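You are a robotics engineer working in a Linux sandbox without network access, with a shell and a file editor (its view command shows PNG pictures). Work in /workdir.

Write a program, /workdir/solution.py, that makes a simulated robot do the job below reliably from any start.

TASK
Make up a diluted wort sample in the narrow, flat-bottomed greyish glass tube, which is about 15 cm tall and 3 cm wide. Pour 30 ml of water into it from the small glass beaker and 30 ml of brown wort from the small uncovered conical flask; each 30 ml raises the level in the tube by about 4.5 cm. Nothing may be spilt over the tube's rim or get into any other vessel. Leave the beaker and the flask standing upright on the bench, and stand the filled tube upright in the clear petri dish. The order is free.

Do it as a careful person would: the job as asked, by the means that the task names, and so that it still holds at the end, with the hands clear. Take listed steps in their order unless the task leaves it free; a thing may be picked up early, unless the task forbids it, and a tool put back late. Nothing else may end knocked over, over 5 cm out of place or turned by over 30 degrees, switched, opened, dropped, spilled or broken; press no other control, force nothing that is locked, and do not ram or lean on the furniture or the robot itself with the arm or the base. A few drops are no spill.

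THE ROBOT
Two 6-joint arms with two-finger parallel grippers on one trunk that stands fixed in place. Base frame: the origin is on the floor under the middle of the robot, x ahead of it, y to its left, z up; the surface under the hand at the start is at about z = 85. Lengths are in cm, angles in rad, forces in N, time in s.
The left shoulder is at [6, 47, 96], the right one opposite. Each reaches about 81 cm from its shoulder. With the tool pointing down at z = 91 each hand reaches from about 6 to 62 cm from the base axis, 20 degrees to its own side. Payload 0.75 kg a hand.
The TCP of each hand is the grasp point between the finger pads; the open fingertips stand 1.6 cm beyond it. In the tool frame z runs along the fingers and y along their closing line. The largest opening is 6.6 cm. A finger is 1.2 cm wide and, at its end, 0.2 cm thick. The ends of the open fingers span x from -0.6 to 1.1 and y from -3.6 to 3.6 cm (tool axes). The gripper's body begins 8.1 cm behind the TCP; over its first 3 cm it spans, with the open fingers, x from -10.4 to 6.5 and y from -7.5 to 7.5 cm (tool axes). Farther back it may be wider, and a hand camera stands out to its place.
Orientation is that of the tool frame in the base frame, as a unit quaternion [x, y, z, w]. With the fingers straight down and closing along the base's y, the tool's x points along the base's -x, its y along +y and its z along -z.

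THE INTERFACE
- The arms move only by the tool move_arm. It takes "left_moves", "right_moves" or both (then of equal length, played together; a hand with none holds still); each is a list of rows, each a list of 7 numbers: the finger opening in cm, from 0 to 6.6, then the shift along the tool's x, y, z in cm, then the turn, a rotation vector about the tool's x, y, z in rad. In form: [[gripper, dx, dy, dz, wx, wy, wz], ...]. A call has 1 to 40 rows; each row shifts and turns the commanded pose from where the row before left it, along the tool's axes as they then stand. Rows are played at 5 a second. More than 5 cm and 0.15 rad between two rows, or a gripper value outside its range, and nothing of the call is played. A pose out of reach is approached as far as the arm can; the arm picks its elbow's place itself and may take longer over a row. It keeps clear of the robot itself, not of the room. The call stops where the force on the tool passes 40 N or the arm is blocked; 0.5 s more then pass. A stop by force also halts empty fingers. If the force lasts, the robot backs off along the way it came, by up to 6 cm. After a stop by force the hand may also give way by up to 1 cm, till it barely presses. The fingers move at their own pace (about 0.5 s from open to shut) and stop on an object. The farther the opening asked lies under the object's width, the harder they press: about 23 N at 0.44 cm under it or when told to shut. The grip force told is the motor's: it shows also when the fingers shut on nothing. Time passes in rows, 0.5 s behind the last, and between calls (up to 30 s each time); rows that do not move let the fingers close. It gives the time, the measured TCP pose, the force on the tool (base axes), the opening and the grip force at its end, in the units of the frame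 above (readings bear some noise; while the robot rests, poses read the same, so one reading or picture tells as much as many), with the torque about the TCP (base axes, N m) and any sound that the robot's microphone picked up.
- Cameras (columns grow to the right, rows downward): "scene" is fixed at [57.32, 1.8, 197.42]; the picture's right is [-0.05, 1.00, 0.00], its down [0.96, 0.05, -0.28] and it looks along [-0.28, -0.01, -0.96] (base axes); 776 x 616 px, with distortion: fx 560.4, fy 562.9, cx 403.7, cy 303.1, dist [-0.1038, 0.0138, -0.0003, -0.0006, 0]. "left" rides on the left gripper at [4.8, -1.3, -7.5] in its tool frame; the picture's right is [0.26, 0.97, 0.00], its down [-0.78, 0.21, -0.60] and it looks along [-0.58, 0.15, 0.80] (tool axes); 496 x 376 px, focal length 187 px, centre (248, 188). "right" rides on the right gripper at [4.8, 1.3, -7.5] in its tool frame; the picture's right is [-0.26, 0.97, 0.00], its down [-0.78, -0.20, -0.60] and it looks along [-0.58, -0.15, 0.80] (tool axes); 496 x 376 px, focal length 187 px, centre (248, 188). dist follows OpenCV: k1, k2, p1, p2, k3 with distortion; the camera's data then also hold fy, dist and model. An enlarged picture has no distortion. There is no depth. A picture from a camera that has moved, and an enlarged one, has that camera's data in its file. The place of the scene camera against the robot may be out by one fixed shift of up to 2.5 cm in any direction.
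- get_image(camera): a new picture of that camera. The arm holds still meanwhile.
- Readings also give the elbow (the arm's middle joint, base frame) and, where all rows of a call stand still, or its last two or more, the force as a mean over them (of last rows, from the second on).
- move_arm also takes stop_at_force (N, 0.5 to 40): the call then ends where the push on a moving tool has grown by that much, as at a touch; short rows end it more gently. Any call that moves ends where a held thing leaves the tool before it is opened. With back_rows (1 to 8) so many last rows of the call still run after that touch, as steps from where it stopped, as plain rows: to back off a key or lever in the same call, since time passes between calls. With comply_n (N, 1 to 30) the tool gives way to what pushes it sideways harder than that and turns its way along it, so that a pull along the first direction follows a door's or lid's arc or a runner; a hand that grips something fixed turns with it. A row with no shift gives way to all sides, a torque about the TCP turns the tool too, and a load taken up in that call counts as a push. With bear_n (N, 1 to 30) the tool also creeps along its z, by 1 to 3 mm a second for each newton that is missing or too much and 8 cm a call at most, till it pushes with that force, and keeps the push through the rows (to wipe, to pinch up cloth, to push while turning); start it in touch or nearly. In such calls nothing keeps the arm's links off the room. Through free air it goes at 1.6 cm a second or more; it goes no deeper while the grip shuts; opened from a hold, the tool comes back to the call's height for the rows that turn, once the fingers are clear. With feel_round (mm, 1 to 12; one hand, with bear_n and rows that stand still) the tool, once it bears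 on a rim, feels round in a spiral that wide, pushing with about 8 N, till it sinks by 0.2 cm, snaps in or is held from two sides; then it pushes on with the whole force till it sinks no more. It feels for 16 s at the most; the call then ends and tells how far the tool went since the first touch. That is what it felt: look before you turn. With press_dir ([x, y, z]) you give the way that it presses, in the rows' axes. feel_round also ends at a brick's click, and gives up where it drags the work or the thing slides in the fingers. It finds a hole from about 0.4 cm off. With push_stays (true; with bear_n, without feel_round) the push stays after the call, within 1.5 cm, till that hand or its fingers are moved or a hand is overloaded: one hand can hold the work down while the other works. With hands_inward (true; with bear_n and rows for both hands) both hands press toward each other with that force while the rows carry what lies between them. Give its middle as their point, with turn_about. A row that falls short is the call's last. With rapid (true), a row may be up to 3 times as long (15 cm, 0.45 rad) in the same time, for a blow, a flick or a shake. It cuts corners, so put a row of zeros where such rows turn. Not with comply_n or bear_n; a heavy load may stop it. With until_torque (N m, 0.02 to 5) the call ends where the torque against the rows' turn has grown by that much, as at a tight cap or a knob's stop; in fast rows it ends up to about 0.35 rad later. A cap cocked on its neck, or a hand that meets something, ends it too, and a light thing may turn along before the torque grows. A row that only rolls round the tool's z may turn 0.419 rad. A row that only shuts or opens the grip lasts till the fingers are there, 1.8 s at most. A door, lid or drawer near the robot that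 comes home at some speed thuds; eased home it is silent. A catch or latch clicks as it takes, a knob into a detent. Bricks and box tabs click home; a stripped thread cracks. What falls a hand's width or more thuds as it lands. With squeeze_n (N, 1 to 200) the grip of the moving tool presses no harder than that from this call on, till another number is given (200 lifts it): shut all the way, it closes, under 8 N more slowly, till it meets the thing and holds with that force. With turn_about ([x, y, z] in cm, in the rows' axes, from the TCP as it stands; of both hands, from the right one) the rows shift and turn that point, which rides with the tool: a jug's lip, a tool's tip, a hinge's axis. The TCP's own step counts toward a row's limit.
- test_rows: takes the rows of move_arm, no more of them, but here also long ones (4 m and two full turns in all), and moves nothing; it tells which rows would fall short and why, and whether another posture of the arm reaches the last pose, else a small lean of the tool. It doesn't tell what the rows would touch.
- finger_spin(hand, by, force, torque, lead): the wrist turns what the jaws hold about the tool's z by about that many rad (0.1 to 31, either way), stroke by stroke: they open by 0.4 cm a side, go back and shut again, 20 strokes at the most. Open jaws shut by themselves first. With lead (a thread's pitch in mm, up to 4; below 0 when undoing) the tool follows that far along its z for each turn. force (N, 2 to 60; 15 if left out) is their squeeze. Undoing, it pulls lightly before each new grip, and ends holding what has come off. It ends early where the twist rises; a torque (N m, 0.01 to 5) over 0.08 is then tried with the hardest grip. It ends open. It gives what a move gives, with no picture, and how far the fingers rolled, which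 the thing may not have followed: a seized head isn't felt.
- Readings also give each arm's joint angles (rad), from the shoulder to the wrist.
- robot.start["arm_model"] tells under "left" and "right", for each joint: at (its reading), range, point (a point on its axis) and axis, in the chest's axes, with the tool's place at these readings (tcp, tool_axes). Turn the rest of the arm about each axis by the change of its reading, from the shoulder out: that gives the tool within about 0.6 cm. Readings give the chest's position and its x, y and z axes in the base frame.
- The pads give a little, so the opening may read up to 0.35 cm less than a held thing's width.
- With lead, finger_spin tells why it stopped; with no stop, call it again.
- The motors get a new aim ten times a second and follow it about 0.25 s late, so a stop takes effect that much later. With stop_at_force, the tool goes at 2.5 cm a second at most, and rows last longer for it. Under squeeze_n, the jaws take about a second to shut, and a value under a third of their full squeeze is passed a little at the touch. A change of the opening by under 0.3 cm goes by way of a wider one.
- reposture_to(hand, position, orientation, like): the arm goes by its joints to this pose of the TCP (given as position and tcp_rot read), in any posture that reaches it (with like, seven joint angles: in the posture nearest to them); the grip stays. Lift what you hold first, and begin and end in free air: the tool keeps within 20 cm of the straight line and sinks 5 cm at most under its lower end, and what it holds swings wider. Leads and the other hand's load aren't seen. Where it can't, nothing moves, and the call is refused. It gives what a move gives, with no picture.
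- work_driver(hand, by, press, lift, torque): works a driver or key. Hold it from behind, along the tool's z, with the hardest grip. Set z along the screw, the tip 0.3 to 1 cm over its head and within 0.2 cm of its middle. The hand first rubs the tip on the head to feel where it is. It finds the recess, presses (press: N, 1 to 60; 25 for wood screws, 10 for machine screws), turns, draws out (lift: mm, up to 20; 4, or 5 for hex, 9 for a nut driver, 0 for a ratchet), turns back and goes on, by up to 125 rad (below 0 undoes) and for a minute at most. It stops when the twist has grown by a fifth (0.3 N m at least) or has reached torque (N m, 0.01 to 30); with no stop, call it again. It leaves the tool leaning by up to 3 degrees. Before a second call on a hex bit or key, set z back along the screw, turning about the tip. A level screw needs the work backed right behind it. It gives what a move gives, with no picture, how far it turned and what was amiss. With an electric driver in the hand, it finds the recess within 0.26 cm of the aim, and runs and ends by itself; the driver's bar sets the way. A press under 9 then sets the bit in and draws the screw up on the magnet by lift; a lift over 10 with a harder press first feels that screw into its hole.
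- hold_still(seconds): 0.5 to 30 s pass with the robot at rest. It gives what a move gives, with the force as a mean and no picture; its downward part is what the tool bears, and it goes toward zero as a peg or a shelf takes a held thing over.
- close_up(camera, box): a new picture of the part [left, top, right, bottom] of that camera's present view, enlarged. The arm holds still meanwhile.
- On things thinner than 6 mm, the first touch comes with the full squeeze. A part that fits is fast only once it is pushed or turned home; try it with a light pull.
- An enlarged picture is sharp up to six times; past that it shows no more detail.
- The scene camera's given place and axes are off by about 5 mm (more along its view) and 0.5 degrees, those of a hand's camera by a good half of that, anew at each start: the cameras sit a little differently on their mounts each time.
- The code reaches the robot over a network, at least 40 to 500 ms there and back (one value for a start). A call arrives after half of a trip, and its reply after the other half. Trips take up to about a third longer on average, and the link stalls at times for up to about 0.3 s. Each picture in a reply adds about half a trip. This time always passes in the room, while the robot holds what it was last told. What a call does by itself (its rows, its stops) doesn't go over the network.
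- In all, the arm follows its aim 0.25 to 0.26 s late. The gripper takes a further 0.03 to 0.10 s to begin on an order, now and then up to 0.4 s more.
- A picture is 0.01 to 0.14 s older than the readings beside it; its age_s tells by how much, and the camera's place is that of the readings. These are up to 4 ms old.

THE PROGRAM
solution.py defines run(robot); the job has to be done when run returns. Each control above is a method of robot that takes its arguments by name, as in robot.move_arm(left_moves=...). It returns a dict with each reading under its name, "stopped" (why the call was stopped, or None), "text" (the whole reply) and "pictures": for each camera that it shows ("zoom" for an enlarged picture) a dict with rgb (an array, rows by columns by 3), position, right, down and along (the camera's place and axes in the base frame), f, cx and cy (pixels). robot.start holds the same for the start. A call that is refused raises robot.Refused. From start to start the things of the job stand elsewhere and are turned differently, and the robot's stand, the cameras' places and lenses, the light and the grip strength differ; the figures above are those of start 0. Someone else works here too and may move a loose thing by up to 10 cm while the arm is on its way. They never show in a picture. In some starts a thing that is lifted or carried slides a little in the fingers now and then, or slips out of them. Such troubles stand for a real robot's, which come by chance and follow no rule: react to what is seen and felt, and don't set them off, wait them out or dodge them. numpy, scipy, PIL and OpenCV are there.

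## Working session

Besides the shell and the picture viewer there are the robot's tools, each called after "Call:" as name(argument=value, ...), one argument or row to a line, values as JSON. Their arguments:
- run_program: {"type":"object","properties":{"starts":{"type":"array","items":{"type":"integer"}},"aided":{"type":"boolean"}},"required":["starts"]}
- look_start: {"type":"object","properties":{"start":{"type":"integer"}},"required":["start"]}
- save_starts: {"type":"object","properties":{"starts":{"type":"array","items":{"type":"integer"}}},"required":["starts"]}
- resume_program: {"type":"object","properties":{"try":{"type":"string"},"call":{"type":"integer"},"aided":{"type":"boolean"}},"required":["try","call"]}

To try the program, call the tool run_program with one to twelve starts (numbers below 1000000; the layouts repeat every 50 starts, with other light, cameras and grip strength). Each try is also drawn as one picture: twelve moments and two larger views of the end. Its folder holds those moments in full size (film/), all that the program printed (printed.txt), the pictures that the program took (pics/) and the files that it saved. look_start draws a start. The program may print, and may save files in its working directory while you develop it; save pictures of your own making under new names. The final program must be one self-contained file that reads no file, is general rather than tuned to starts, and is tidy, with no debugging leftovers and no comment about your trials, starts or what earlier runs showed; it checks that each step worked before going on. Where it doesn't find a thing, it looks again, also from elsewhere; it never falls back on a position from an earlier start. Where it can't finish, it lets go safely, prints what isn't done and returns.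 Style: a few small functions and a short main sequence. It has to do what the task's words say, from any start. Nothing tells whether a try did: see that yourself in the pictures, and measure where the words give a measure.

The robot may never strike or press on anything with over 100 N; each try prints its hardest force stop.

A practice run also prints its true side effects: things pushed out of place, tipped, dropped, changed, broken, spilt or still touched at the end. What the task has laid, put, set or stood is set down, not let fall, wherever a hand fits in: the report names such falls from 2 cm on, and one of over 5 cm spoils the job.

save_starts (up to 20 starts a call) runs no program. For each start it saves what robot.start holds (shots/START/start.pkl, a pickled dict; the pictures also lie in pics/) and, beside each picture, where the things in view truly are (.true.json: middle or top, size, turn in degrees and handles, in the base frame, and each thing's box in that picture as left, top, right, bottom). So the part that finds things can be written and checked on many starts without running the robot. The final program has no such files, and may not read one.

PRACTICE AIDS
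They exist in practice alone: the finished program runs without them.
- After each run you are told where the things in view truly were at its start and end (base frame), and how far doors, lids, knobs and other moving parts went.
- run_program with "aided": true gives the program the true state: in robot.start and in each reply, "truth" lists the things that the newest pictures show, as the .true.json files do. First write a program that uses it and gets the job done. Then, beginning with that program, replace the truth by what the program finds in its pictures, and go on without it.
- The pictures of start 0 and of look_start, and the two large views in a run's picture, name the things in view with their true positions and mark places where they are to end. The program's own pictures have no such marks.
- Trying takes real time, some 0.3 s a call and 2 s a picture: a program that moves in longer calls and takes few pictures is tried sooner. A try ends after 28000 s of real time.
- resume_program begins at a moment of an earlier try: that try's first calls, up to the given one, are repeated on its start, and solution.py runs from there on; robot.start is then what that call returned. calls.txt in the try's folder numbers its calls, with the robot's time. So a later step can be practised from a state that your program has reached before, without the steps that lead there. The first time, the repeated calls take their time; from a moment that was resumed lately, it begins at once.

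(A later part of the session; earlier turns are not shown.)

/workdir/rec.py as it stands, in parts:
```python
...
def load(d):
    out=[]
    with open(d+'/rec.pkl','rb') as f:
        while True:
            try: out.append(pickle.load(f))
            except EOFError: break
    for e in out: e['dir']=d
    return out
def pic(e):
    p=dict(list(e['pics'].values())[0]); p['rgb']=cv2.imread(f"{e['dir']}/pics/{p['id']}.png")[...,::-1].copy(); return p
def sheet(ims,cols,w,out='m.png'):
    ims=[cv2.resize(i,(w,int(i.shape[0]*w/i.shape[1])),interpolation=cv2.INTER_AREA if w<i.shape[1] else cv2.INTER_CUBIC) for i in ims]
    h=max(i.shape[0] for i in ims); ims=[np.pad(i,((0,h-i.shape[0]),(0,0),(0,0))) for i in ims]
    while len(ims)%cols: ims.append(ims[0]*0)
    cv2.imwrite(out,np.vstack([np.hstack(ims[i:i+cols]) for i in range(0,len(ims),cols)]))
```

Call:
run_program(
  starts=[2,3,5,10,13,14,16,19,21,26,32,35],
  aided=true,
)

```text
start 2: the program ran to its end; ended at 18 s after 14 calls; force stops 0; side effects: none; picture: runs/011_start2/film.png
truly, at the start (base frame, cm): small beaker middle [37.9, 3.0, 89.8], turned 160.0 degrees; comparison tube middle [40.7, 20.2, 92.5], turned -129.0 degrees; culture bench top [55.0, -30.0, 85.0], turned -180.0 degrees; small wort flask middle [48.6, 40.3, 92.1], turned -89.0 degrees; petri dish middle [53.9, 3.2, 85.7], turned -132.0 degrees; paper cover middle [47.2, 53.0, 101.0], turned -177.0 degrees; paper cover middle [35.5, 69.6, 101.3], turned -177.0 degrees; paper cover middle [39.3, 42.3, 89.3], turned 180.0 degrees; paper cover middle [47.1, 64.5, 100.9], turned -155.0 degrees; thin glass rod middle [56.9, -55.8, 109.2], turned 180.0 degrees; large wort flask middle [47.2, 53.0, 93.8],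 turned -177.0 degrees; indicator flask middle [56.4, -56.0, 104.5], turned 180.0 degrees; hot plate dial middle [44.4, -63.5, 93.1], turned to 0.0 degrees (shut 0.0, open 270.0); large wort flask middle [35.5, 69.6, 93.8], turned -177.0 degrees; large water flask middle [47.1, 64.5, 93.8], turned -155.0 degrees; bath lid middle [64.8, 39.5, 104.4], turned -126.0 degrees
truly, at the end (base frame, cm): small beaker middle [37.9, 3.0, 89.8], turned 160.0 degrees; comparison tube middle [40.7, 20.2, 92.5], turned -129.0 degrees; culture bench top [55.0, -30.0, 85.0], turned -180.0 degrees; small wort flask middle [48.6, 40.3, 92.1], turned -89.0 degrees; petri dish middle [53.9, 3.2, 85.7], turned -132.0 degrees; paper cover middle [39.3, 42.3, 89.3], turned 180.0 degrees
truly, parts that move: hot plate dial turns from 0 (shut) to 270 (open) degrees: 0 at the start, 0 to 0 on the way, 0 at the end; bath power button slides from 0 (shut) to 2 (open) mm: -0 at the start, -0 to -0 on the way, -0 at the end; bath temperature dial turns from 0 (shut) to 300 (open) degrees: 0 at the start, 0 to 0 on the way, 0 at the end
2.2 left [ 14.  25. 117.] [14.11, 25.1, 116.65] [1.216, -0.346, 0.0, 1.564, 0.0, 1.936, 0.021]
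4.4 right [ 14. -25. 117.] [14.2, -25.0, 116.42] [1.213, -0.34, 0.0, 1.567, 0.002, 1.932, 0.019]
9.5 left [ 42.   0. 111.] [41.84, 0.08, 110.05] [1.166, 0.326, 0.0, 1.559, -1.651, 0.81, 1.845]
12.4 left [ 14.  25. 117.] [14.29, 24.58, 116.39] [1.216, -0.328, 0.0, 1.557, 0.0, 1.929, 0.024]
15.1 right [ 42.   0. 111.] [41.84, -0.1, 110.09] [1.166, 0.328, 0.0, 1.555, -1.644, 0.815, 1.836]
18.1 right [ 14. -25. 117.] [14.33, -24.57, 116.28] [1.22, -0.325, 0.0, 1.559, -0.007, 1.93, 0.028]

start 3: the program ran to its end; ended at 19 s after 14 calls; force stops 0; side effects: none; picture: runs/011_start3/film.png
truly, at the start (base frame, cm): small beaker middle [40.0, -10.7, 89.8], turned 31.0 degrees; comparison tube middle [33.6, 17.5, 92.5], turned 168.0 degrees; culture bench top [55.0, -30.0, 85.0], turned -180.0 degrees; small wort flask middle [45.4, 21.8, 92.1], turned -98.0 degrees; petri dish middle [54.9, 4.9, 85.7], turned 89.0 degrees; paper cover middle [47.2, 53.0, 101.0], turned -177.0 degrees; paper cover middle [35.5, 69.6, 101.3], turned -177.0 degrees; paper cover middle [39.3, 42.3, 89.3], turned 180.0 degrees; paper cover middle [47.1, 64.5, 100.9], turned -155.0 degrees; thin glass rod middle [56.9, -55.8, 109.2], turned 180.0 degrees; large wort flask middle [47.2, 53.0, 93.8], turned -177.0 degrees; indicator flask middle [56.4, -56.0, 104.5], turned 180.0 degrees; hot plate dial middle [44.4, -63.5, 93.1], turned to 0.0 degrees (shut 0.0, open 270.0); large wort flask middle [35.5, 69.6, 93.8], turned -177.0 degrees; large water flask middle [47.1, 64.5, 93.8], turned -155.0 degrees; bath lid middle [64.8, 39.5, 104.4], turned -126.0 degrees
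truly, at the end (base frame, cm): small beaker middle [40.0, -10.7, 89.8], turned 31.0 degrees; comparison tube middle [33.6, 17.5, 92.5], turned 168.0 degrees; culture bench top [55.0, -30.0, 85.0], turned -180.0 degrees; small wort flask middle [45.4, 21.8, 92.1], turned -98.0 degrees; petri dish middle [54.9, 4.9, 85.7], turned 89.0 degrees; paper cover middle [39.3, 42.3, 89.3], turned 180.0 degrees
truly, parts that move: hot plate dial turns from 0 (shut) to 270 (open) degrees: 0 at the start, 0 to 0 on the way, 0 at the end; bath power button slides from 0 (shut) to 2 (open) mm: -0 at the start, -0 to -0 on the way, -0 at the end; bath temperature dial turns from 0 (shut) to 300 (open) degrees: 0 at the start, 0 to 0 on the way, 0 at the end
2.2 left [ 14.  25. 117.] [14.11, 24.96, 116.43] [1.22, -0.342, 0.0, 1.567, -0.002, 1.932, 0.021]
4.5 right [ 14. -25. 117.] [14.22, -24.69, 116.11] [1.22, -0.325, 0.0, 1.566, -0.002, 1.936, 0.026]
10.1 left [ 42.   0. 111.] [41.9, 0.1, 110.06] [1.166, 0.33, 0.0, 1.553, -1.646, 0.815, 1.84]
13.3 left [ 14.  25. 117.] [14.28, 24.57, 116.2] [1.22, -0.325, 0.0, 1.56, -0.003, 1.932, 0.026]
16.1 right [ 42.   0. 111.] [41.87, -0.11, 110.13] [1.166, 0.326, 0.0, 1.559, -1.655, 0.813, 1.848]
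19.1 right [ 14. -25. 117.] [14.21, -24.43, 116.47] [1.223, -0.323, 0.0, 1.55, -0.003, 1.932, 0.024]

start 5: the program ran to its end; ended at 16 s after 14 calls; force stops 0; side effects: none; picture: runs/011_start5/film.png
truly, at the start (base frame, cm): small beaker middle [46.1, -6.6, 89.8], turned 102.0 degrees; comparison tube middle [38.5, 19.5, 92.5], turned 173.0 degrees; culture bench top [60.0, -25.0, 85.0], turned -180.0 degrees; small wort flask middle [46.1, 34.4, 92.1], turned 98.0 degrees; petri dish middle [69.5, 8.7, 85.7], turned -85.0 degrees; hot plate dial middle [49.4, -58.5, 93.1], turned to 0.0 degrees (shut 0.0, open 270.0); thin glass rod middle [61.9, -50.8, 109.2], turned 180.0 degrees; indicator flask middle [61.4, -51.0, 104.5], turned 180.0 degrees; bath power button middle [60.4, 21.7, 95.2], slid to -0.0 (shut 0.0, open 0.2); bath temperature dial middle [59.7, 27.4, 94.9], turned to 0.0 degrees (shut 0.0, open 300.0); hot plate middle [61.7, -52.5, 90.0], turned 180.0 degrees; bath lid middle [69.8, 26.9, 104.4], turned -132.0 degrees; bath ring middle [69.8, 26.9, 103.2], turned -180.0 degrees; paper cover middle [44.3, 47.3, 89.3], turned 180.0 degrees
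truly, at the end (base frame, cm): small beaker middle [46.1, -6.6, 89.8], turned 102.0 degrees; comparison tube middle [38.5, 19.5, 92.5], turned 173.0 degrees; culture bench top [60.0, -25.0, 85.0], turned -180.0 degrees; small wort flask middle [46.1, 34.4, 92.1], turned 98.0 degrees; petri dish middle [69.5, 8.7, 85.7], turned -85.0 degrees
truly, parts that move: hot plate dial turns from 0 (shut) to 270 (open) degrees: 0 at the start, 0 to 0 on the way, 0 at the end; bath power button slides from 0 (shut) to 2 (open) mm: -0 at the start, -0 to -0 on the way, -0 at the end; bath temperature dial turns from 0 (shut) to 300 (open) degrees: 0 at the start, 0 to 0 on the way, 0 at the end; third bench drawer slides from 0 (shut) to 360 (open) mm: 0 at the start, 0 to 0 on the way, 0 at the end
1.6 left [ 14.  25. 117.] [14.17, 24.64, 116.57] [1.222, -0.325, 0.0, 1.548, 0.0, 1.943, 0.028]
3.8 right [ 14. -25. 117.] [14.12, -25.13, 116.66] [1.216, -0.346, 0.0, 1.562, -0.002, 1.937, 0.021]
8.1 left [ 42.   0. 111.] [41.9, 0.0, 110.47] [1.166, 0.328, 0.0, 1.546, -1.648, 0.815, 1.836]
10.8 left [ 14.  25. 117.] [14.29, 24.61, 116.2] [1.22, -0.321, 0.0, 1.559, -0.005, 1.937, 0.028]
13.4 right [ 42.   0. 111.] [41.85, -0.11, 110.12] [1.166, 0.326, 0.0, 1.557, -1.649, 0.813, 1.843]
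16.1 right [ 14. -25. 117.] [14.3, -24.5, 116.45] [1.218, -0.325, 0.0, 1.553, -0.002, 1.93, 0.021]

start 10: the program ran to its end; ended at 21 s after 14 calls; force stops 0; side effects: none; picture: runs/011_start10/film.png
truly, at the start (base frame, cm): small beaker middle [50.8, 4.0, 89.8], turned 169.0 degrees; comparison tube middle [53.0, 17.6, 92.5], turned 15.0 degrees; culture bench top [60.0, -25.0, 85.0], turned -180.0 degrees; small wort flask middle [44.0, 36.4, 92.1], turned 24.0 degrees; petri dish middle [70.0, 10.1, 85.7], turned 176.0 degrees; paper cover middle [52.2, 58.0, 101.0], turned -177.0 degrees; paper cover middle [44.3, 47.3, 89.3], turned 180.0 degrees; hot plate dial middle [49.4, -58.5, 93.1], turned to 0.0 degrees (shut 0.0, open 270.0); paper cover middle [40.5, 74.6, 101.3], turned -177.0 degrees; thin glass rod middle [61.9, -50.8, 109.2], turned 180.0 degrees; indicator flask middle [61.4, -51.0, 104.5], turned 180.0 degrees; paper cover middle [52.1, 69.5, 100.9], turned -155.0 degrees; large wort flask middle [52.2, 58.0, 93.8], turned -177.0 degrees; large wort flask middle [40.5, 74.6, 93.8], turned -177.0 degrees; large water flask middle [52.1, 69.5, 93.8], turned -155.0 degrees; bath temperature dial middle [59.7, 27.4, 94.9], turned to 0.0 degrees (shut 0.0, open 300.0)
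truly, at the end (base frame, cm): small beaker middle [50.8, 4.0, 89.8], turned 169.0 degrees; comparison tube middle [53.0, 17.6, 92.5], turned 15.0 degrees; culture bench top [60.0, -25.0, 85.0], turned -180.0 degrees; small wort flask middle [44.0, 36.4, 92.1], turned 24.0 degrees; petri dish middle [70.0, 10.1, 85.7], turned 176.0 degrees
truly, parts that move: hot plate dial turns from 0 (shut) to 270 (open) degrees: 0 at the start, 0 to 0 on the way, 0 at the end; bath temperature dial turns from 0 (shut) to 300 (open) degrees: 0 at the start, 0 to 0 on the way, 0 at the end; bath power button slides from 0 (shut) to 2 (open) mm: -0 at the start, -0 to -0 on the way, -0 at the end; third bench drawer slides from 0 (shut) to 360 (open) mm: 0 at the start, 0 to 0 on the way, 0 at the end
2.3 left [ 14.  25. 117.] [14.09, 25.08, 116.62] [1.216, -0.346, 0.0, 1.564, 0.002, 1.936, 0.021]
4.6 right [ 14. -25. 117.] [14.09, -25.07, 116.57] [1.215, -0.346, 0.0, 1.566, 0.002, 1.934, 0.019]
11.1 left [ 42.   0. 111.] [41.87, 0.05, 110.29] [1.164, 0.326, 0.0, 1.553, -1.655, 0.81, 1.845]
14.4 left [ 14.  25. 117.] [14.29, 24.58, 116.23] [1.218, -0.325, 0.0, 1.56, -0.003, 1.932, 0.023]
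17.3 right [ 42.   0. 111.] [41.84, -0.09, 110.14] [1.166, 0.326, 0.0, 1.557, -1.651, 0.812, 1.841]
20.6 right [ 14. -25. 117.] [14.25, -24.58, 116.42] [1.222, -0.326, 0.0, 1.555, -0.005, 1.934, 0.03]

start 13: the program ran to its end; ended at 21 s after 14 calls; force stops 0; side effects: none; picture: runs/011_start13/film.png
truly, at the start (base frame, cm): small beaker middle [34.7, -7.6, 89.8], turned 28.0 degrees; comparison tube middle [46.6, 3.5, 92.5], turned -48.0 degrees; culture bench top [55.0, -35.0, 85.0], turned -180.0 degrees; small wort flask middle [45.0, 19.4, 92.1], turned 125.0 degrees; petri dish middle [64.7, -22.1, 85.7], turned -112.0 degrees; paper cover middle [47.2, 48.0, 101.0], turned -177.0 degrees; paper cover middle [35.5, 64.6, 101.3], turned -177.0 degrees; paper cover middle [47.1, 59.5, 100.9], turned -155.0 degrees; paper cover middle [39.3, 37.3, 89.3], turned 180.0 degrees; large wort flask middle [47.2, 48.0, 93.8], turned -177.0 degrees; large wort flask middle [35.5, 64.6, 93.8], turned -177.0 degrees; large water flask middle [47.1, 59.5, 93.8], turned -155.0 degrees; paper cover middle [47.4, 72.5, 100.9], turned -157.0 degrees; bath lid middle [64.8, 52.1, 104.4], turned -160.0 degrees; bath ring middle [64.8, 52.1, 103.2], turned -180.0 degrees; bath lid middle [64.8, 34.5, 104.4], turned -126.0 degrees
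truly, at the end (base frame, cm): small beaker middle [34.7, -7.6, 89.8], turned 28.0 degrees; comparison tube middle [46.6, 3.5, 92.5], turned -48.0 degrees; culture bench top [55.0, -35.0, 85.0], turned -180.0 degrees; small wort flask middle [45.0, 19.4, 92.1], turned 125.0 degrees; petri dish middle [64.7, -22.1, 85.7], turned -112.0 degrees; paper cover middle [39.3, 37.3, 89.3], turned 180.0 degrees; paper cover middle [47.2, 48.0, 101.0], turned -177.0 degrees
truly, parts that move: bath temperature dial turns from 0 (shut) to 300 (open) degrees: 0 at the start, 0 to 0 on the way, 0 at the end
2.3 left [ 14.  25. 117.] [14.22, 24.69, 116.14] [1.218, -0.323, 0.0, 1.562, 0.0, 1.937, 0.023]
4.0 right [ 14. -25. 117.] [14.21, -24.64, 116.59] [1.22, -0.325, 0.0, 1.548, -0.002, 1.941, 0.028]
11.2 left [ 42.   0. 111.] [41.89, 0.14, 110.03] [1.164, 0.326, 0.0, 1.559, -1.648, 0.812, 1.845]
14.7 left [ 14.  25. 117.] [14.3, 24.52, 116.51] [1.222, -0.325, 0.0, 1.55, -0.005, 1.932, 0.026]
17.7 right [ 42.   0. 111.] [41.91, -0.11, 110.18] [1.166, 0.328, 0.0, 1.555, -1.655, 0.817, 1.845]
21.2 right [ 14. -25. 117.] [14.29, -24.55, 116.48] [1.22, -0.328, 0.0, 1.553, -0.003, 1.93, 0.026]

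start 14: the program ran to its end; ended at 19 s after 14 calls; force stops 0; side effects: none; picture: runs/011_start14/film.png
truly, at the start (base frame, cm): small beaker middle [54.9, 0.6, 89.8], turned 63.0 degrees; comparison tube middle [34.8, 17.5, 92.5], turned -138.0 degrees; culture bench top [55.0, -30.0, 85.0], turned -180.0 degrees; small wort flask middle [37.7, 32.6, 92.1], turned -26.0 degrees; petri dish middle [59.6, -17.3, 85.7], turned 21.0 degrees; paper cover middle [47.2, 53.0, 101.0], turned -177.0 degrees; paper cover middle [35.5, 69.6, 101.3], turned -177.0 degrees; paper cover middle [39.3, 42.3, 89.3], turned 180.0 degrees; paper cover middle [47.1, 64.5, 100.9], turned -155.0 degrees; thin glass rod middle [56.9, -55.8, 109.2], turned 180.0 degrees; large wort flask middle [47.2, 53.0, 93.8], turned -177.0 degrees; indicator flask middle [56.4, -56.0, 104.5], turned 180.0 degrees; hot plate dial middle [44.4, -63.5, 93.1], turned to 0.0 degrees (shut 0.0, open 270.0); large wort flask middle [35.5, 69.6, 93.8], turned -177.0 degrees; large water flask middle [47.1, 64.5, 93.8], turned -155.0 degrees; bath lid middle [64.8, 39.5, 104.4], turned -126.0 degrees
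truly, at the end (base frame, cm): small beaker middle [54.9, 0.6, 89.8], turned 63.0 degrees; comparison tube middle [34.8, 17.5, 92.5], turned -138.0 degrees; culture bench top [55.0, -30.0, 85.0], turned -180.0 degrees; small wort flask middle [37.7, 32.6, 92.1], turned -26.0 degrees; petri dish middle [59.6, -17.3, 85.7], turned 21.0 degrees; paper cover middle [39.3, 42.3, 89.3], turned 180.0 degrees
truly, parts that move: hot plate dial turns from 0 (shut) to 270 (open) degrees: 0 at the start, 0 to 0 on the way, 0 at the end; bath power button slides from 0 (shut) to 2 (open) mm: -0 at the start, -0 to -0 on the way, -0 at the end; bath temperature dial turns from 0 (shut) to 300 (open) degrees: 0 at the start, 0 to 0 on the way, 0 at the end
2.2 left [ 14.  25. 117.] [14.12, 25.05, 116.54] [1.216, -0.342, 0.0, 1.564, 0.0, 1.936, 0.021]
4.5 right [ 14. -25. 117.] [14.22, -24.63, 116.1] [1.218, -0.323, 0.0, 1.562, 0.0, 1.937, 0.017]
10.0 left [ 42.   0. 111.] [41.82, 0.08, 110.05] [1.166, 0.328, 0.0, 1.555, -1.644, 0.813, 1.838]
13.0 left [ 14.  25. 117.] [14.34, 24.51, 116.34] [1.222, -0.321, 0.0, 1.553, -0.009, 1.936, 0.031]
15.7 right [ 42.   0. 111.] [41.89, -0.01, 110.5] [1.166, 0.326, 0.0, 1.55, -1.655, 0.812, 1.843]
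18.7 right [ 14. -25. 117.] [14.3, -24.62, 116.21] [1.22, -0.321, 0.0, 1.559, -0.007, 1.937, 0.028]

start 16: the program ran to its end; ended at 16 s after 14 calls; force stops 0; side effects: none; picture: runs/011_start16/film.png
truly, at the start (base frame, cm): small beaker middle [36.0, 29.8, 89.8], turned 118.0 degrees; comparison tube middle [38.4, 57.1, 92.5], turned -105.0 degrees; culture bench top [50.0, 5.0, 85.0], turned -180.0 degrees; small wort flask middle [32.5, 66.4, 92.1], turned -133.0 degrees; petri dish middle [62.9, 37.4, 85.7], turned 65.0 degrees; hot plate dial middle [39.4, -28.5, 93.1], turned to 0.0 degrees (shut 0.0, open 270.0); thin glass rod middle [51.9, -20.8, 109.2], turned 180.0 degrees; indicator flask middle [51.4, -21.0, 104.5], turned 180.0 degrees; methods file cover middle [56.7, -66.0, 94.8], turned to -0.0 degrees (shut 0.0, open 180.0); count sheet middle [57.5, -65.5, 94.9], its own corners [[41.1, -57.7, 94.9], [44.7, -78.4, 94.9], [73.9, -73.3, 94.9], [70.3, -52.6, 94.8]], 100% lying open; methods file middle [56.7, -66.0, 93.1], turned 178.0 degrees; bath power button middle [50.4, 51.7, 95.2], slid to -0.0 (shut 0.0, open 0.2); cell counts file cover middle [57.1, -66.0, 91.5], turned to -0.0 degrees (shut 0.0, open 180.0); hot plate middle [51.7, -22.5, 90.0], turned 180.0 degrees; cell counts file middle [57.1, -66.0, 89.8], turned -178.0 degrees; bath temperature dial middle [49.7, 57.4, 94.9], turned to 0.0 degrees (shut 0.0, open 300.0)
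truly, at the end (base frame, cm): small beaker middle [36.0, 29.8, 89.8], turned 118.0 degrees; comparison tube middle [38.4, 57.1, 92.5], turned -105.0 degrees; culture bench top [50.0, 5.0, 85.0], turned -180.0 degrees; small wort flask middle [32.5, 66.4, 92.1], turned -133.0 degrees; petri dish middle [62.9, 37.4, 85.7], turned 65.0 degrees; hot plate dial middle [39.4, -28.5, 93.1], turned to 0.0 degrees (shut 0.0, open 270.0); thin glass rod middle [51.9, -20.8, 109.2], turned 180.0 degrees; indicator flask middle [51.4, -21.0, 104.5], turned 180.0 degrees
truly, parts that move: hot plate dial turns from 0 (shut) to 270 (open) degrees: 0 at the start, 0 to 0 on the way, 0 at the end; methods file cover turns from 0 (shut) to 180 (open) degrees: -0 at the start, -0 to -0 on the way, -0 at the end; bath power button slides from 0 (shut) to 2 (open) mm: -0 at the start, -0 to -0 on the way, -0 at the end; cell counts file cover turns from 0 (shut) to 180 (open) degrees: -0 at the start, -0 to -0 on the way, -0 at the end; bath temperature dial turns from 0 (shut) to 300 (open) degrees: 0 at the start, 0 to 0 on the way, 0 at the end; brew log file cover turns from 0 (shut) to 180 (open) degrees: -0 at the start, -0 to -0 on the way, -0 at the end
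1.5 left [ 14.  25. 117.] [14.32, 24.67, 116.48] [1.213, -0.325, 0.0, 1.55, 0.002, 1.941, 0.026]
3.6 right [ 14. -25. 117.] [14.08, -24.94, 116.35] [1.222, -0.337, 0.0, 1.566, -0.002, 1.936, 0.023]
8.0 left [ 42.   0. 111.] [41.88, 0.0, 110.48] [1.166, 0.328, 0.0, 1.548, -1.651, 0.815, 1.841]
10.8 left [ 14.  25. 117.] [14.26, 24.55, 116.24] [1.22, -0.321, 0.0, 1.559, -0.002, 1.934, 0.03]
13.4 right [ 42.   0. 111.] [41.83, -0.05, 110.13] [1.166, 0.326, 0.0, 1.557, -1.648, 0.808, 1.836]
16.2 right [ 14. -25. 117.] [14.27, -24.66, 116.26] [1.218, -0.323, 0.0, 1.557, -0.003, 1.937, 0.023]

start 19: the program ran to its end; ended at 17 s after 14 calls; force stops 0; side effects: none; picture: runs/011_start19/film.png
truly, at the start (base frame, cm): small beaker middle [47.8, -8.3, 89.8], turned 39.0 degrees; comparison tube middle [52.2, 3.6, 92.5], turned 26.0 degrees; culture bench top [55.0, -35.0, 85.0], turned -180.0 degrees; small wort flask middle [43.9, 18.0, 92.1], turned 176.0 degrees; petri dish middle [63.3, -5.3, 85.7], turned 40.0 degrees; paper cover middle [47.2, 48.0, 101.0], turned -177.0 degrees; paper cover middle [35.5, 64.6, 101.3], turned -177.0 degrees; paper cover middle [47.1, 59.5, 100.9], turned -155.0 degrees; paper cover middle [39.3, 37.3, 89.3], turned 180.0 degrees; large wort flask middle [47.2, 48.0, 93.8], turned -177.0 degrees; large wort flask middle [35.5, 64.6, 93.8], turned -177.0 degrees; thin glass rod middle [56.9, -60.8, 109.2], turned 180.0 degrees; large water flask middle [47.1, 59.5, 93.8], turned -155.0 degrees; indicator flask middle [56.4, -61.0, 104.5], turned 180.0 degrees; paper cover middle [47.4, 72.5, 100.9], turned -157.0 degrees; hot plate dial middle [44.4, -68.5, 93.1], turned to 0.0 degrees (shut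 0.0, open 270.0)
truly, at the end (base frame, cm): small beaker middle [47.8, -8.3, 89.8], turned 39.0 degrees; comparison tube middle [52.2, 3.6, 92.5], turned 26.0 degrees; culture bench top [55.0, -35.0, 85.0], turned -180.0 degrees; small wort flask middle [43.9, 18.0, 92.1], turned 176.0 degrees; petri dish middle [63.3, -5.3, 85.7], turned 40.0 degrees; paper cover middle [39.3, 37.3, 89.3], turned 180.0 degrees; paper cover middle [47.2, 48.0, 101.0], turned -177.0 degrees
truly, parts that move: hot plate dial turns from 0 (shut) to 270 (open) degrees: 0 at the start, 0 to 0 on the way, 0 at the end; bath temperature dial turns from 0 (shut) to 300 (open) degrees: 0 at the start, 0 to 0 on the way, 0 at the end
2.2 left [ 14.  25. 117.] [14.03, 25.06, 116.61] [1.222, -0.347, 0.0, 1.566, -0.002, 1.932, 0.021]
4.3 right [ 14. -25. 117.] [14.12, -24.95, 116.46] [1.216, -0.34, 0.0, 1.566, 0.0, 1.932, 0.017]
8.9 left [ 42.   0. 111.] [41.89, 0.15, 110.15] [1.164, 0.326, 0.0, 1.557, -1.649, 0.812, 1.841]
11.8 left [ 14.  25. 117.] [14.39, 24.5, 116.37] [1.216, -0.321, 0.0, 1.553, -0.003, 1.932, 0.021]
14.4 right [ 42.   0. 111.] [41.9, 0.03, 110.51] [1.164, 0.326, 0.0, 1.548, -1.653, 0.81, 1.841]
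17.2 right [ 14. -25. 117.] [14.27, -24.63, 116.2] [1.222, -0.325, 0.0, 1.562, -0.005, 1.934, 0.03]

start 21: the program ran to its end; ended at 17 s after 14 calls; force stops 0; side effects: none; picture: runs/011_start21/film.png
truly, at the start (base frame, cm): small beaker middle [37.3, -3.0, 89.8], turned -73.0 degrees; comparison tube middle [33.8, 8.9, 92.5], turned 142.0 degrees; culture bench top [55.0, -30.0, 85.0], turned 180.0 degrees; small wort flask middle [42.5, 23.0, 92.1], turned -55.0 degrees; petri dish middle [58.0, -16.5, 85.7], turned -124.0 degrees; paper cover middle [47.2, 53.0, 101.0], turned -177.0 degrees; paper cover middle [35.5, 69.6, 101.3], turned -177.0 degrees; paper cover middle [39.3, 42.3, 89.3], turned 180.0 degrees; paper cover middle [47.1, 64.5, 100.9], turned -156.0 degrees; large wort flask middle [47.2, 53.0, 93.8], turned -177.0 degrees; large wort flask middle [35.5, 69.6, 93.8], turned -177.0 degrees; large water flask middle [47.1, 64.5, 93.8], turned -156.0 degrees; bath lid middle [64.8, 39.5, 104.4], turned -126.0 degrees; bath ring middle [64.8, 39.5, 103.2], turned 180.0 degrees; paper cover middle [47.4, 77.5, 100.9], turned -157.0 degrees; bath lid middle [64.8, 57.1, 104.4], turned -160.0 degrees
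truly, at the end (base frame, cm): small beaker middle [37.3, -3.0, 89.8], turned -73.0 degrees; comparison tube middle [33.8, 8.9, 92.5], turned 142.0 degrees; culture bench top [55.0, -30.0, 85.0], turned 180.0 degrees; small wort flask middle [42.5, 23.0, 92.1], turned -55.0 degrees; petri dish middle [58.0, -16.5, 85.7], turned -124.0 degrees; paper cover middle [39.3, 42.3, 89.3], turned 180.0 degrees; paper cover middle [47.2, 53.0, 101.0], turned -177.0 degrees
truly, parts that move: bath power button slides from 0 (shut) to 2 (open) mm: -0 at the start, -0 to -0 on the way, -0 at the end; bath temperature dial turns from 0 (shut) to 300 (open) degrees: 0 at the start, 0 to 0 on the way, 0 at the end; third bench drawer slides from 0 (shut) to 360 (open) mm: 0 at the start, 0 to 0 on the way, 0 at the end
2.2 left [ 14.  25. 117.] [14.18, 24.66, 116.11] [1.22, -0.325, 0.0, 1.564, 0.0, 1.936, 0.021]
4.0 right [ 14. -25. 117.] [14.26, -24.56, 116.53] [1.22, -0.321, 0.0, 1.546, -0.002, 1.943, 0.03]
8.8 left [ 42.   0. 111.] [41.84, 0.1, 110.04] [1.164, 0.326, 0.0, 1.56, -1.651, 0.81, 1.845]
11.6 left [ 14.  25. 117.] [14.31, 24.44, 116.44] [1.22, -0.323, 0.0, 1.552, -0.002, 1.93, 0.03]
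14.3 right [ 42.   0. 111.] [41.88, -0.05, 110.51] [1.166, 0.325, 0.0, 1.55, -1.648, 0.81, 1.84]
17.1 right [ 14. -25. 117.] [14.33, -24.54, 116.3] [1.223, -0.323, 0.0, 1.557, -0.009, 1.932, 0.026]

start 26: the program ran to its end; ended at 17 s after 14 calls; force stops 0; side effects: none; picture: runs/011_start26/film.png
truly, at the start (base frame, cm): small beaker middle [31.1, -6.9, 89.8], turned -174.0 degrees; comparison tube middle [43.2, 7.2, 92.5], turned -146.0 degrees; culture bench top [55.0, -35.0, 85.0], turned 180.0 degrees; small wort flask middle [43.9, 23.0, 92.1], turned -161.0 degrees; petri dish middle [55.8, -21.2, 85.7], turned -88.0 degrees; paper cover middle [47.2, 48.0, 101.0], turned -177.0 degrees; paper cover middle [35.5, 64.6, 101.3], turned -177.0 degrees; paper cover middle [47.1, 59.5, 100.9], turned -156.0 degrees; paper cover middle [39.3, 37.3, 89.3], turned 180.0 degrees; large wort flask middle [47.2, 48.0, 93.8], turned -177.0 degrees; large wort flask middle [35.5, 64.6, 93.8], turned -177.0 degrees; large water flask middle [47.1, 59.5, 93.8], turned -156.0 degrees; paper cover middle [47.4, 72.5, 100.9], turned -157.0 degrees; bath lid middle [64.8, 52.1, 104.4], turned -160.0 degrees; bath ring middle [64.8, 52.1, 103.2], turned 180.0 degrees; bath lid middle [64.8, 34.5, 104.4], turned -126.0 degrees
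truly, at the end (base frame, cm): small beaker middle [31.1, -6.9, 89.8], turned -174.0 degrees; comparison tube middle [43.2, 7.2, 92.5], turned -146.0 degrees; culture bench top [55.0, -35.0, 85.0], turned 180.0 degrees; small wort flask middle [43.9, 23.0, 92.1], turned -161.0 degrees; petri dish middle [55.8, -21.2, 85.7], turned -88.0 degrees; paper cover middle [39.3, 37.3, 89.3], turned 180.0 degrees; paper cover middle [47.2, 48.0, 101.0], turned -177.0 degrees
truly, parts that move: bath power button slides from 0 (shut) to 2 (open) mm: -0 at the start, -0 to -0 on the way, -0 at the end; bath temperature dial turns from 0 (shut) to 300 (open) degrees: 0 at the start, 0 to 0 on the way, 0 at the end
2.1 left [ 14.  25. 117.] [14.24, 24.64, 116.19] [1.216, -0.326, 0.0, 1.564, 0.0, 1.932, 0.021]
3.8 right [ 14. -25. 117.] [14.24, -24.59, 116.56] [1.218, -0.325, 0.0, 1.548, 0.0, 1.941, 0.026]
8.4 left [ 42.   0. 111.] [41.89, 0.19, 110.12] [1.166, 0.328, 0.0, 1.557, -1.649, 0.817, 1.84]
11.2 left [ 14.  25. 117.] [14.22, 24.48, 116.43] [1.222, -0.325, 0.0, 1.553, -0.003, 1.932, 0.026]
13.8 right [ 42.   0. 111.] [41.96, -0.05, 110.34] [1.164, 0.326, 0.0, 1.552, -1.653, 0.81, 1.841]
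16.6 right [ 14. -25. 117.] [14.29, -24.57, 116.31] [1.222, -0.325, 0.0, 1.557, -0.005, 1.934, 0.031]

start 32: the program ran to its end; ended at 18 s after 14 calls; force stops 0; side effects: none; picture: runs/011_start32/film.png
truly, at the start (base frame, cm): small beaker middle [42.4, -10.1, 89.8], turned 105.0 degrees; comparison tube middle [44.8, 15.6, 92.5], turned 164.0 degrees; culture bench top [55.0, -30.0, 85.0], turned -180.0 degrees; small wort flask middle [48.0, 34.3, 92.1], turned 89.0 degrees; petri dish middle [61.7, 5.1, 85.7], turned 106.0 degrees; paper cover middle [47.2, 53.0, 101.0], turned -177.0 degrees; paper cover middle [35.5, 69.6, 101.3], turned -177.0 degrees; paper cover middle [39.3, 42.3, 89.3], turned 180.0 degrees; paper cover middle [47.1, 64.5, 100.9], turned -155.0 degrees; thin glass rod middle [56.9, -55.8, 109.2], turned 180.0 degrees; large wort flask middle [47.2, 53.0, 93.8], turned -177.0 degrees; indicator flask middle [56.4, -56.0, 104.5], turned 180.0 degrees; hot plate dial middle [44.4, -63.5, 93.1], turned to 0.0 degrees (shut 0.0, open 270.0); large wort flask middle [35.5, 69.6, 93.8], turned -177.0 degrees; large water flask middle [47.1, 64.5, 93.8], turned -155.0 degrees; bath lid middle [64.8, 39.5, 104.4], turned -126.0 degrees
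truly, at the end (base frame, cm): small beaker middle [42.4, -10.1, 89.8], turned 105.0 degrees; comparison tube middle [44.8, 15.6, 92.5], turned 164.0 degrees; culture bench top [55.0, -30.0, 85.0], turned -180.0 degrees; small wort flask middle [48.0, 34.3, 92.1], turned 89.0 degrees; petri dish middle [61.7, 5.1, 85.7], turned 106.0 degrees; paper cover middle [39.3, 42.3, 89.3], turned 180.0 degrees
truly, parts that move: hot plate dial turns from 0 (shut) to 270 (open) degrees: 0 at the start, 0 to 0 on the way, 0 at the end; bath power button slides from 0 (shut) to 2 (open) mm: -0 at the start, -0 to -0 on the way, -0 at the end; bath temperature dial turns from 0 (shut) to 300 (open) degrees: 0 at the start, 0 to 0 on the way, 0 at the end
2.2 left [ 14.  25. 117.] [14.08, 24.91, 116.39] [1.222, -0.34, 0.0, 1.567, -0.002, 1.93, 0.021]
4.3 right [ 14. -25. 117.] [14.18, -24.82, 116.34] [1.216, -0.332, 0.0, 1.564, 0.0, 1.937, 0.021]
9.2 left [ 42.   0. 111.] [41.85, 0.12, 109.91] [1.166, 0.328, 0.0, 1.559, -1.649, 0.817, 1.84]
12.0 left [ 14.  25. 117.] [14.29, 24.55, 116.29] [1.22, -0.326, 0.0, 1.56, -0.002, 1.929, 0.03]
14.7 right [ 42.   0. 111.] [41.87, -0.1, 109.96] [1.166, 0.328, 0.0, 1.559, -1.649, 0.813, 1.841]
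17.8 right [ 14. -25. 117.] [14.33, -24.5, 116.47] [1.222, -0.325, 0.0, 1.552, -0.007, 1.932, 0.028]

start 35: the program ran to its end; ended at 17 s after 14 calls; force stops 0; side effects: none; picture: runs/011_start35/film.png
truly, at the start (base frame, cm): small beaker middle [37.4, -13.9, 89.8], turned -171.0 degrees; comparison tube middle [41.6, 10.2, 92.5], turned -163.0 degrees; culture bench top [55.0, -35.0, 85.0], turned -180.0 degrees; small wort flask middle [37.9, 26.9, 92.1], turned -120.0 degrees; petri dish middle [56.9, -24.3, 85.7], turned -29.0 degrees; paper cover middle [47.2, 48.0, 101.0], turned -177.0 degrees; paper cover middle [35.5, 64.6, 101.3], turned -177.0 degrees; paper cover middle [47.1, 59.5, 100.9], turned -155.0 degrees; paper cover middle [39.3, 37.3, 89.3], turned 180.0 degrees; large wort flask middle [47.2, 48.0, 93.8], turned -177.0 degrees; large wort flask middle [35.5, 64.6, 93.8], turned -177.0 degrees; large water flask middle [47.1, 59.5, 93.8], turned -155.0 degrees; paper cover middle [47.4, 72.5, 100.9], turned -157.0 degrees; bath lid middle [64.8, 52.1, 104.4], turned -160.0 degrees; bath ring middle [64.8, 52.1, 103.2], turned -180.0 degrees; bath lid middle [64.8, 34.5, 104.4], turned -126.0 degrees
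truly, at the end (base frame, cm): small beaker middle [37.4, -13.9, 89.8], turned -171.0 degrees; comparison tube middle [41.6, 10.2, 92.5], turned -163.0 degrees; culture bench top [55.0, -35.0, 85.0], turned -180.0 degrees; small wort flask middle [37.9, 26.9, 92.1], turned -120.0 degrees; petri dish middle [56.9, -24.3, 85.7], turned -29.0 degrees; paper cover middle [39.3, 37.3, 89.3], turned 180.0 degrees; paper cover middle [47.2, 48.0, 101.0], turned -177.0 degrees
truly, parts that move: bath temperature dial turns from 0 (shut) to 300 (open) degrees: 0 at the start, 0 to 0 on the way, 0 at the end
2.2 left [ 14.  25. 117.] [14.17, 24.8, 116.34] [1.218, -0.333, 0.0, 1.566, 0.0, 1.932, 0.017]
3.8 right [ 14. -25. 117.] [14.25, -24.6, 116.55] [1.218, -0.323, 0.0, 1.548, 0.0, 1.941, 0.026]
8.7 left [ 42.   0. 111.] [41.86, 0.07, 110.21] [1.166, 0.328, 0.0, 1.555, -1.655, 0.813, 1.845]
11.6 left [ 14.  25. 117.] [14.25, 24.49, 116.42] [1.218, -0.325, 0.0, 1.553, 0.002, 1.934, 0.023]
14.2 right [ 42.   0. 111.] [41.81, -0.06, 110.21] [1.168, 0.326, 0.0, 1.555, -1.648, 0.813, 1.841]
17.0 right [ 14. -25. 117.] [14.22, -24.53, 116.3] [1.225, -0.325, 0.0, 1.559, -0.005, 1.934, 0.03]
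```

```bash
ls /workdir/runs
```

```text
003_start0
004_start0
005_start0
006_start0
007_start0
008_start0
009_start50
010_start1
010_start50
011_start10
011_start13
011_start14
011_start16
011_start19
011_start2
011_start21
011_start26
011_start3
011_start32
011_start35
011_start5
```

```bash
cd /workdir; cat > t3.py <<'E'
from rec import *
import sys
def grab(tag,crop):
    ims=[]
    for d in sorted(glob.glob('runs/011_*')):
        for e in load(d):
            if e['tag']==tag and e['pics']:
                im=pic(e)['rgb'][308-crop:308+crop,388-crop:388+crop,::-1].copy(); cv2.putText(im,d[14:]+' %d'%e['truth']['beaker']['yaw'],(5,25),0,.9,(0,255,255),2); ims.append(im)
    return ims
sheet(grab('beaker',240),4,480,'m.png'); sheet(grab('flask',240)+grab('tube',200),6,320,'m1.png'); sheet(grab('dish',240)+grab('tip left',280)[:6]+grab('tip right',280)[6:],6,320,'m2.png')
E
python t3.py
```

```text
[ WARN:0@0.597] global loadsave.cpp:275 findDecoder imread_('runs/011_start10/pics/005_zoom.png'): can't open/read file: check file path/integrity
Traceback (most recent call last):
  File "/workdir/t3.py", line 10, in <module>
    sheet(grab('beaker',240),4,480,'m.png'); sheet(grab('flask',240)+grab('tube',200),6,320,'m1.png'); sheet(grab('dish',240)+grab('tip left',280)[:6]+grab('tip right',280)[6:],6,320,'m2.png')
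                                                                     ~~~~^^^^^^^^^^^^
  File "/workdir/t3.py", line 8, in grab
    im=pic(e)['rgb'][308-crop:308+crop,388-crop:388+crop,::-1].copy(); cv2.putText(im,d[14:]+' %d'%e['truth']['beaker']['yaw'],(5,25),0,.9,(0,255,255),2); ims.append(im)
       ~~~^^^
  File "/workdir/rec.py", line 35, in pic
    p=dict(list(e['pics'].values())[0]); p['rgb']=cv2.imread(f"{e['dir']}/pics/{p['id']}.png")[...,::-1].copy(); return p
                                                  ~~~~~~~~~~~~~~~~~~~~~~~~~~~~~~~~~~~~~~~~~~~~^^^^^^^^^^
TypeError: 'NoneType' object is not subscriptable
```

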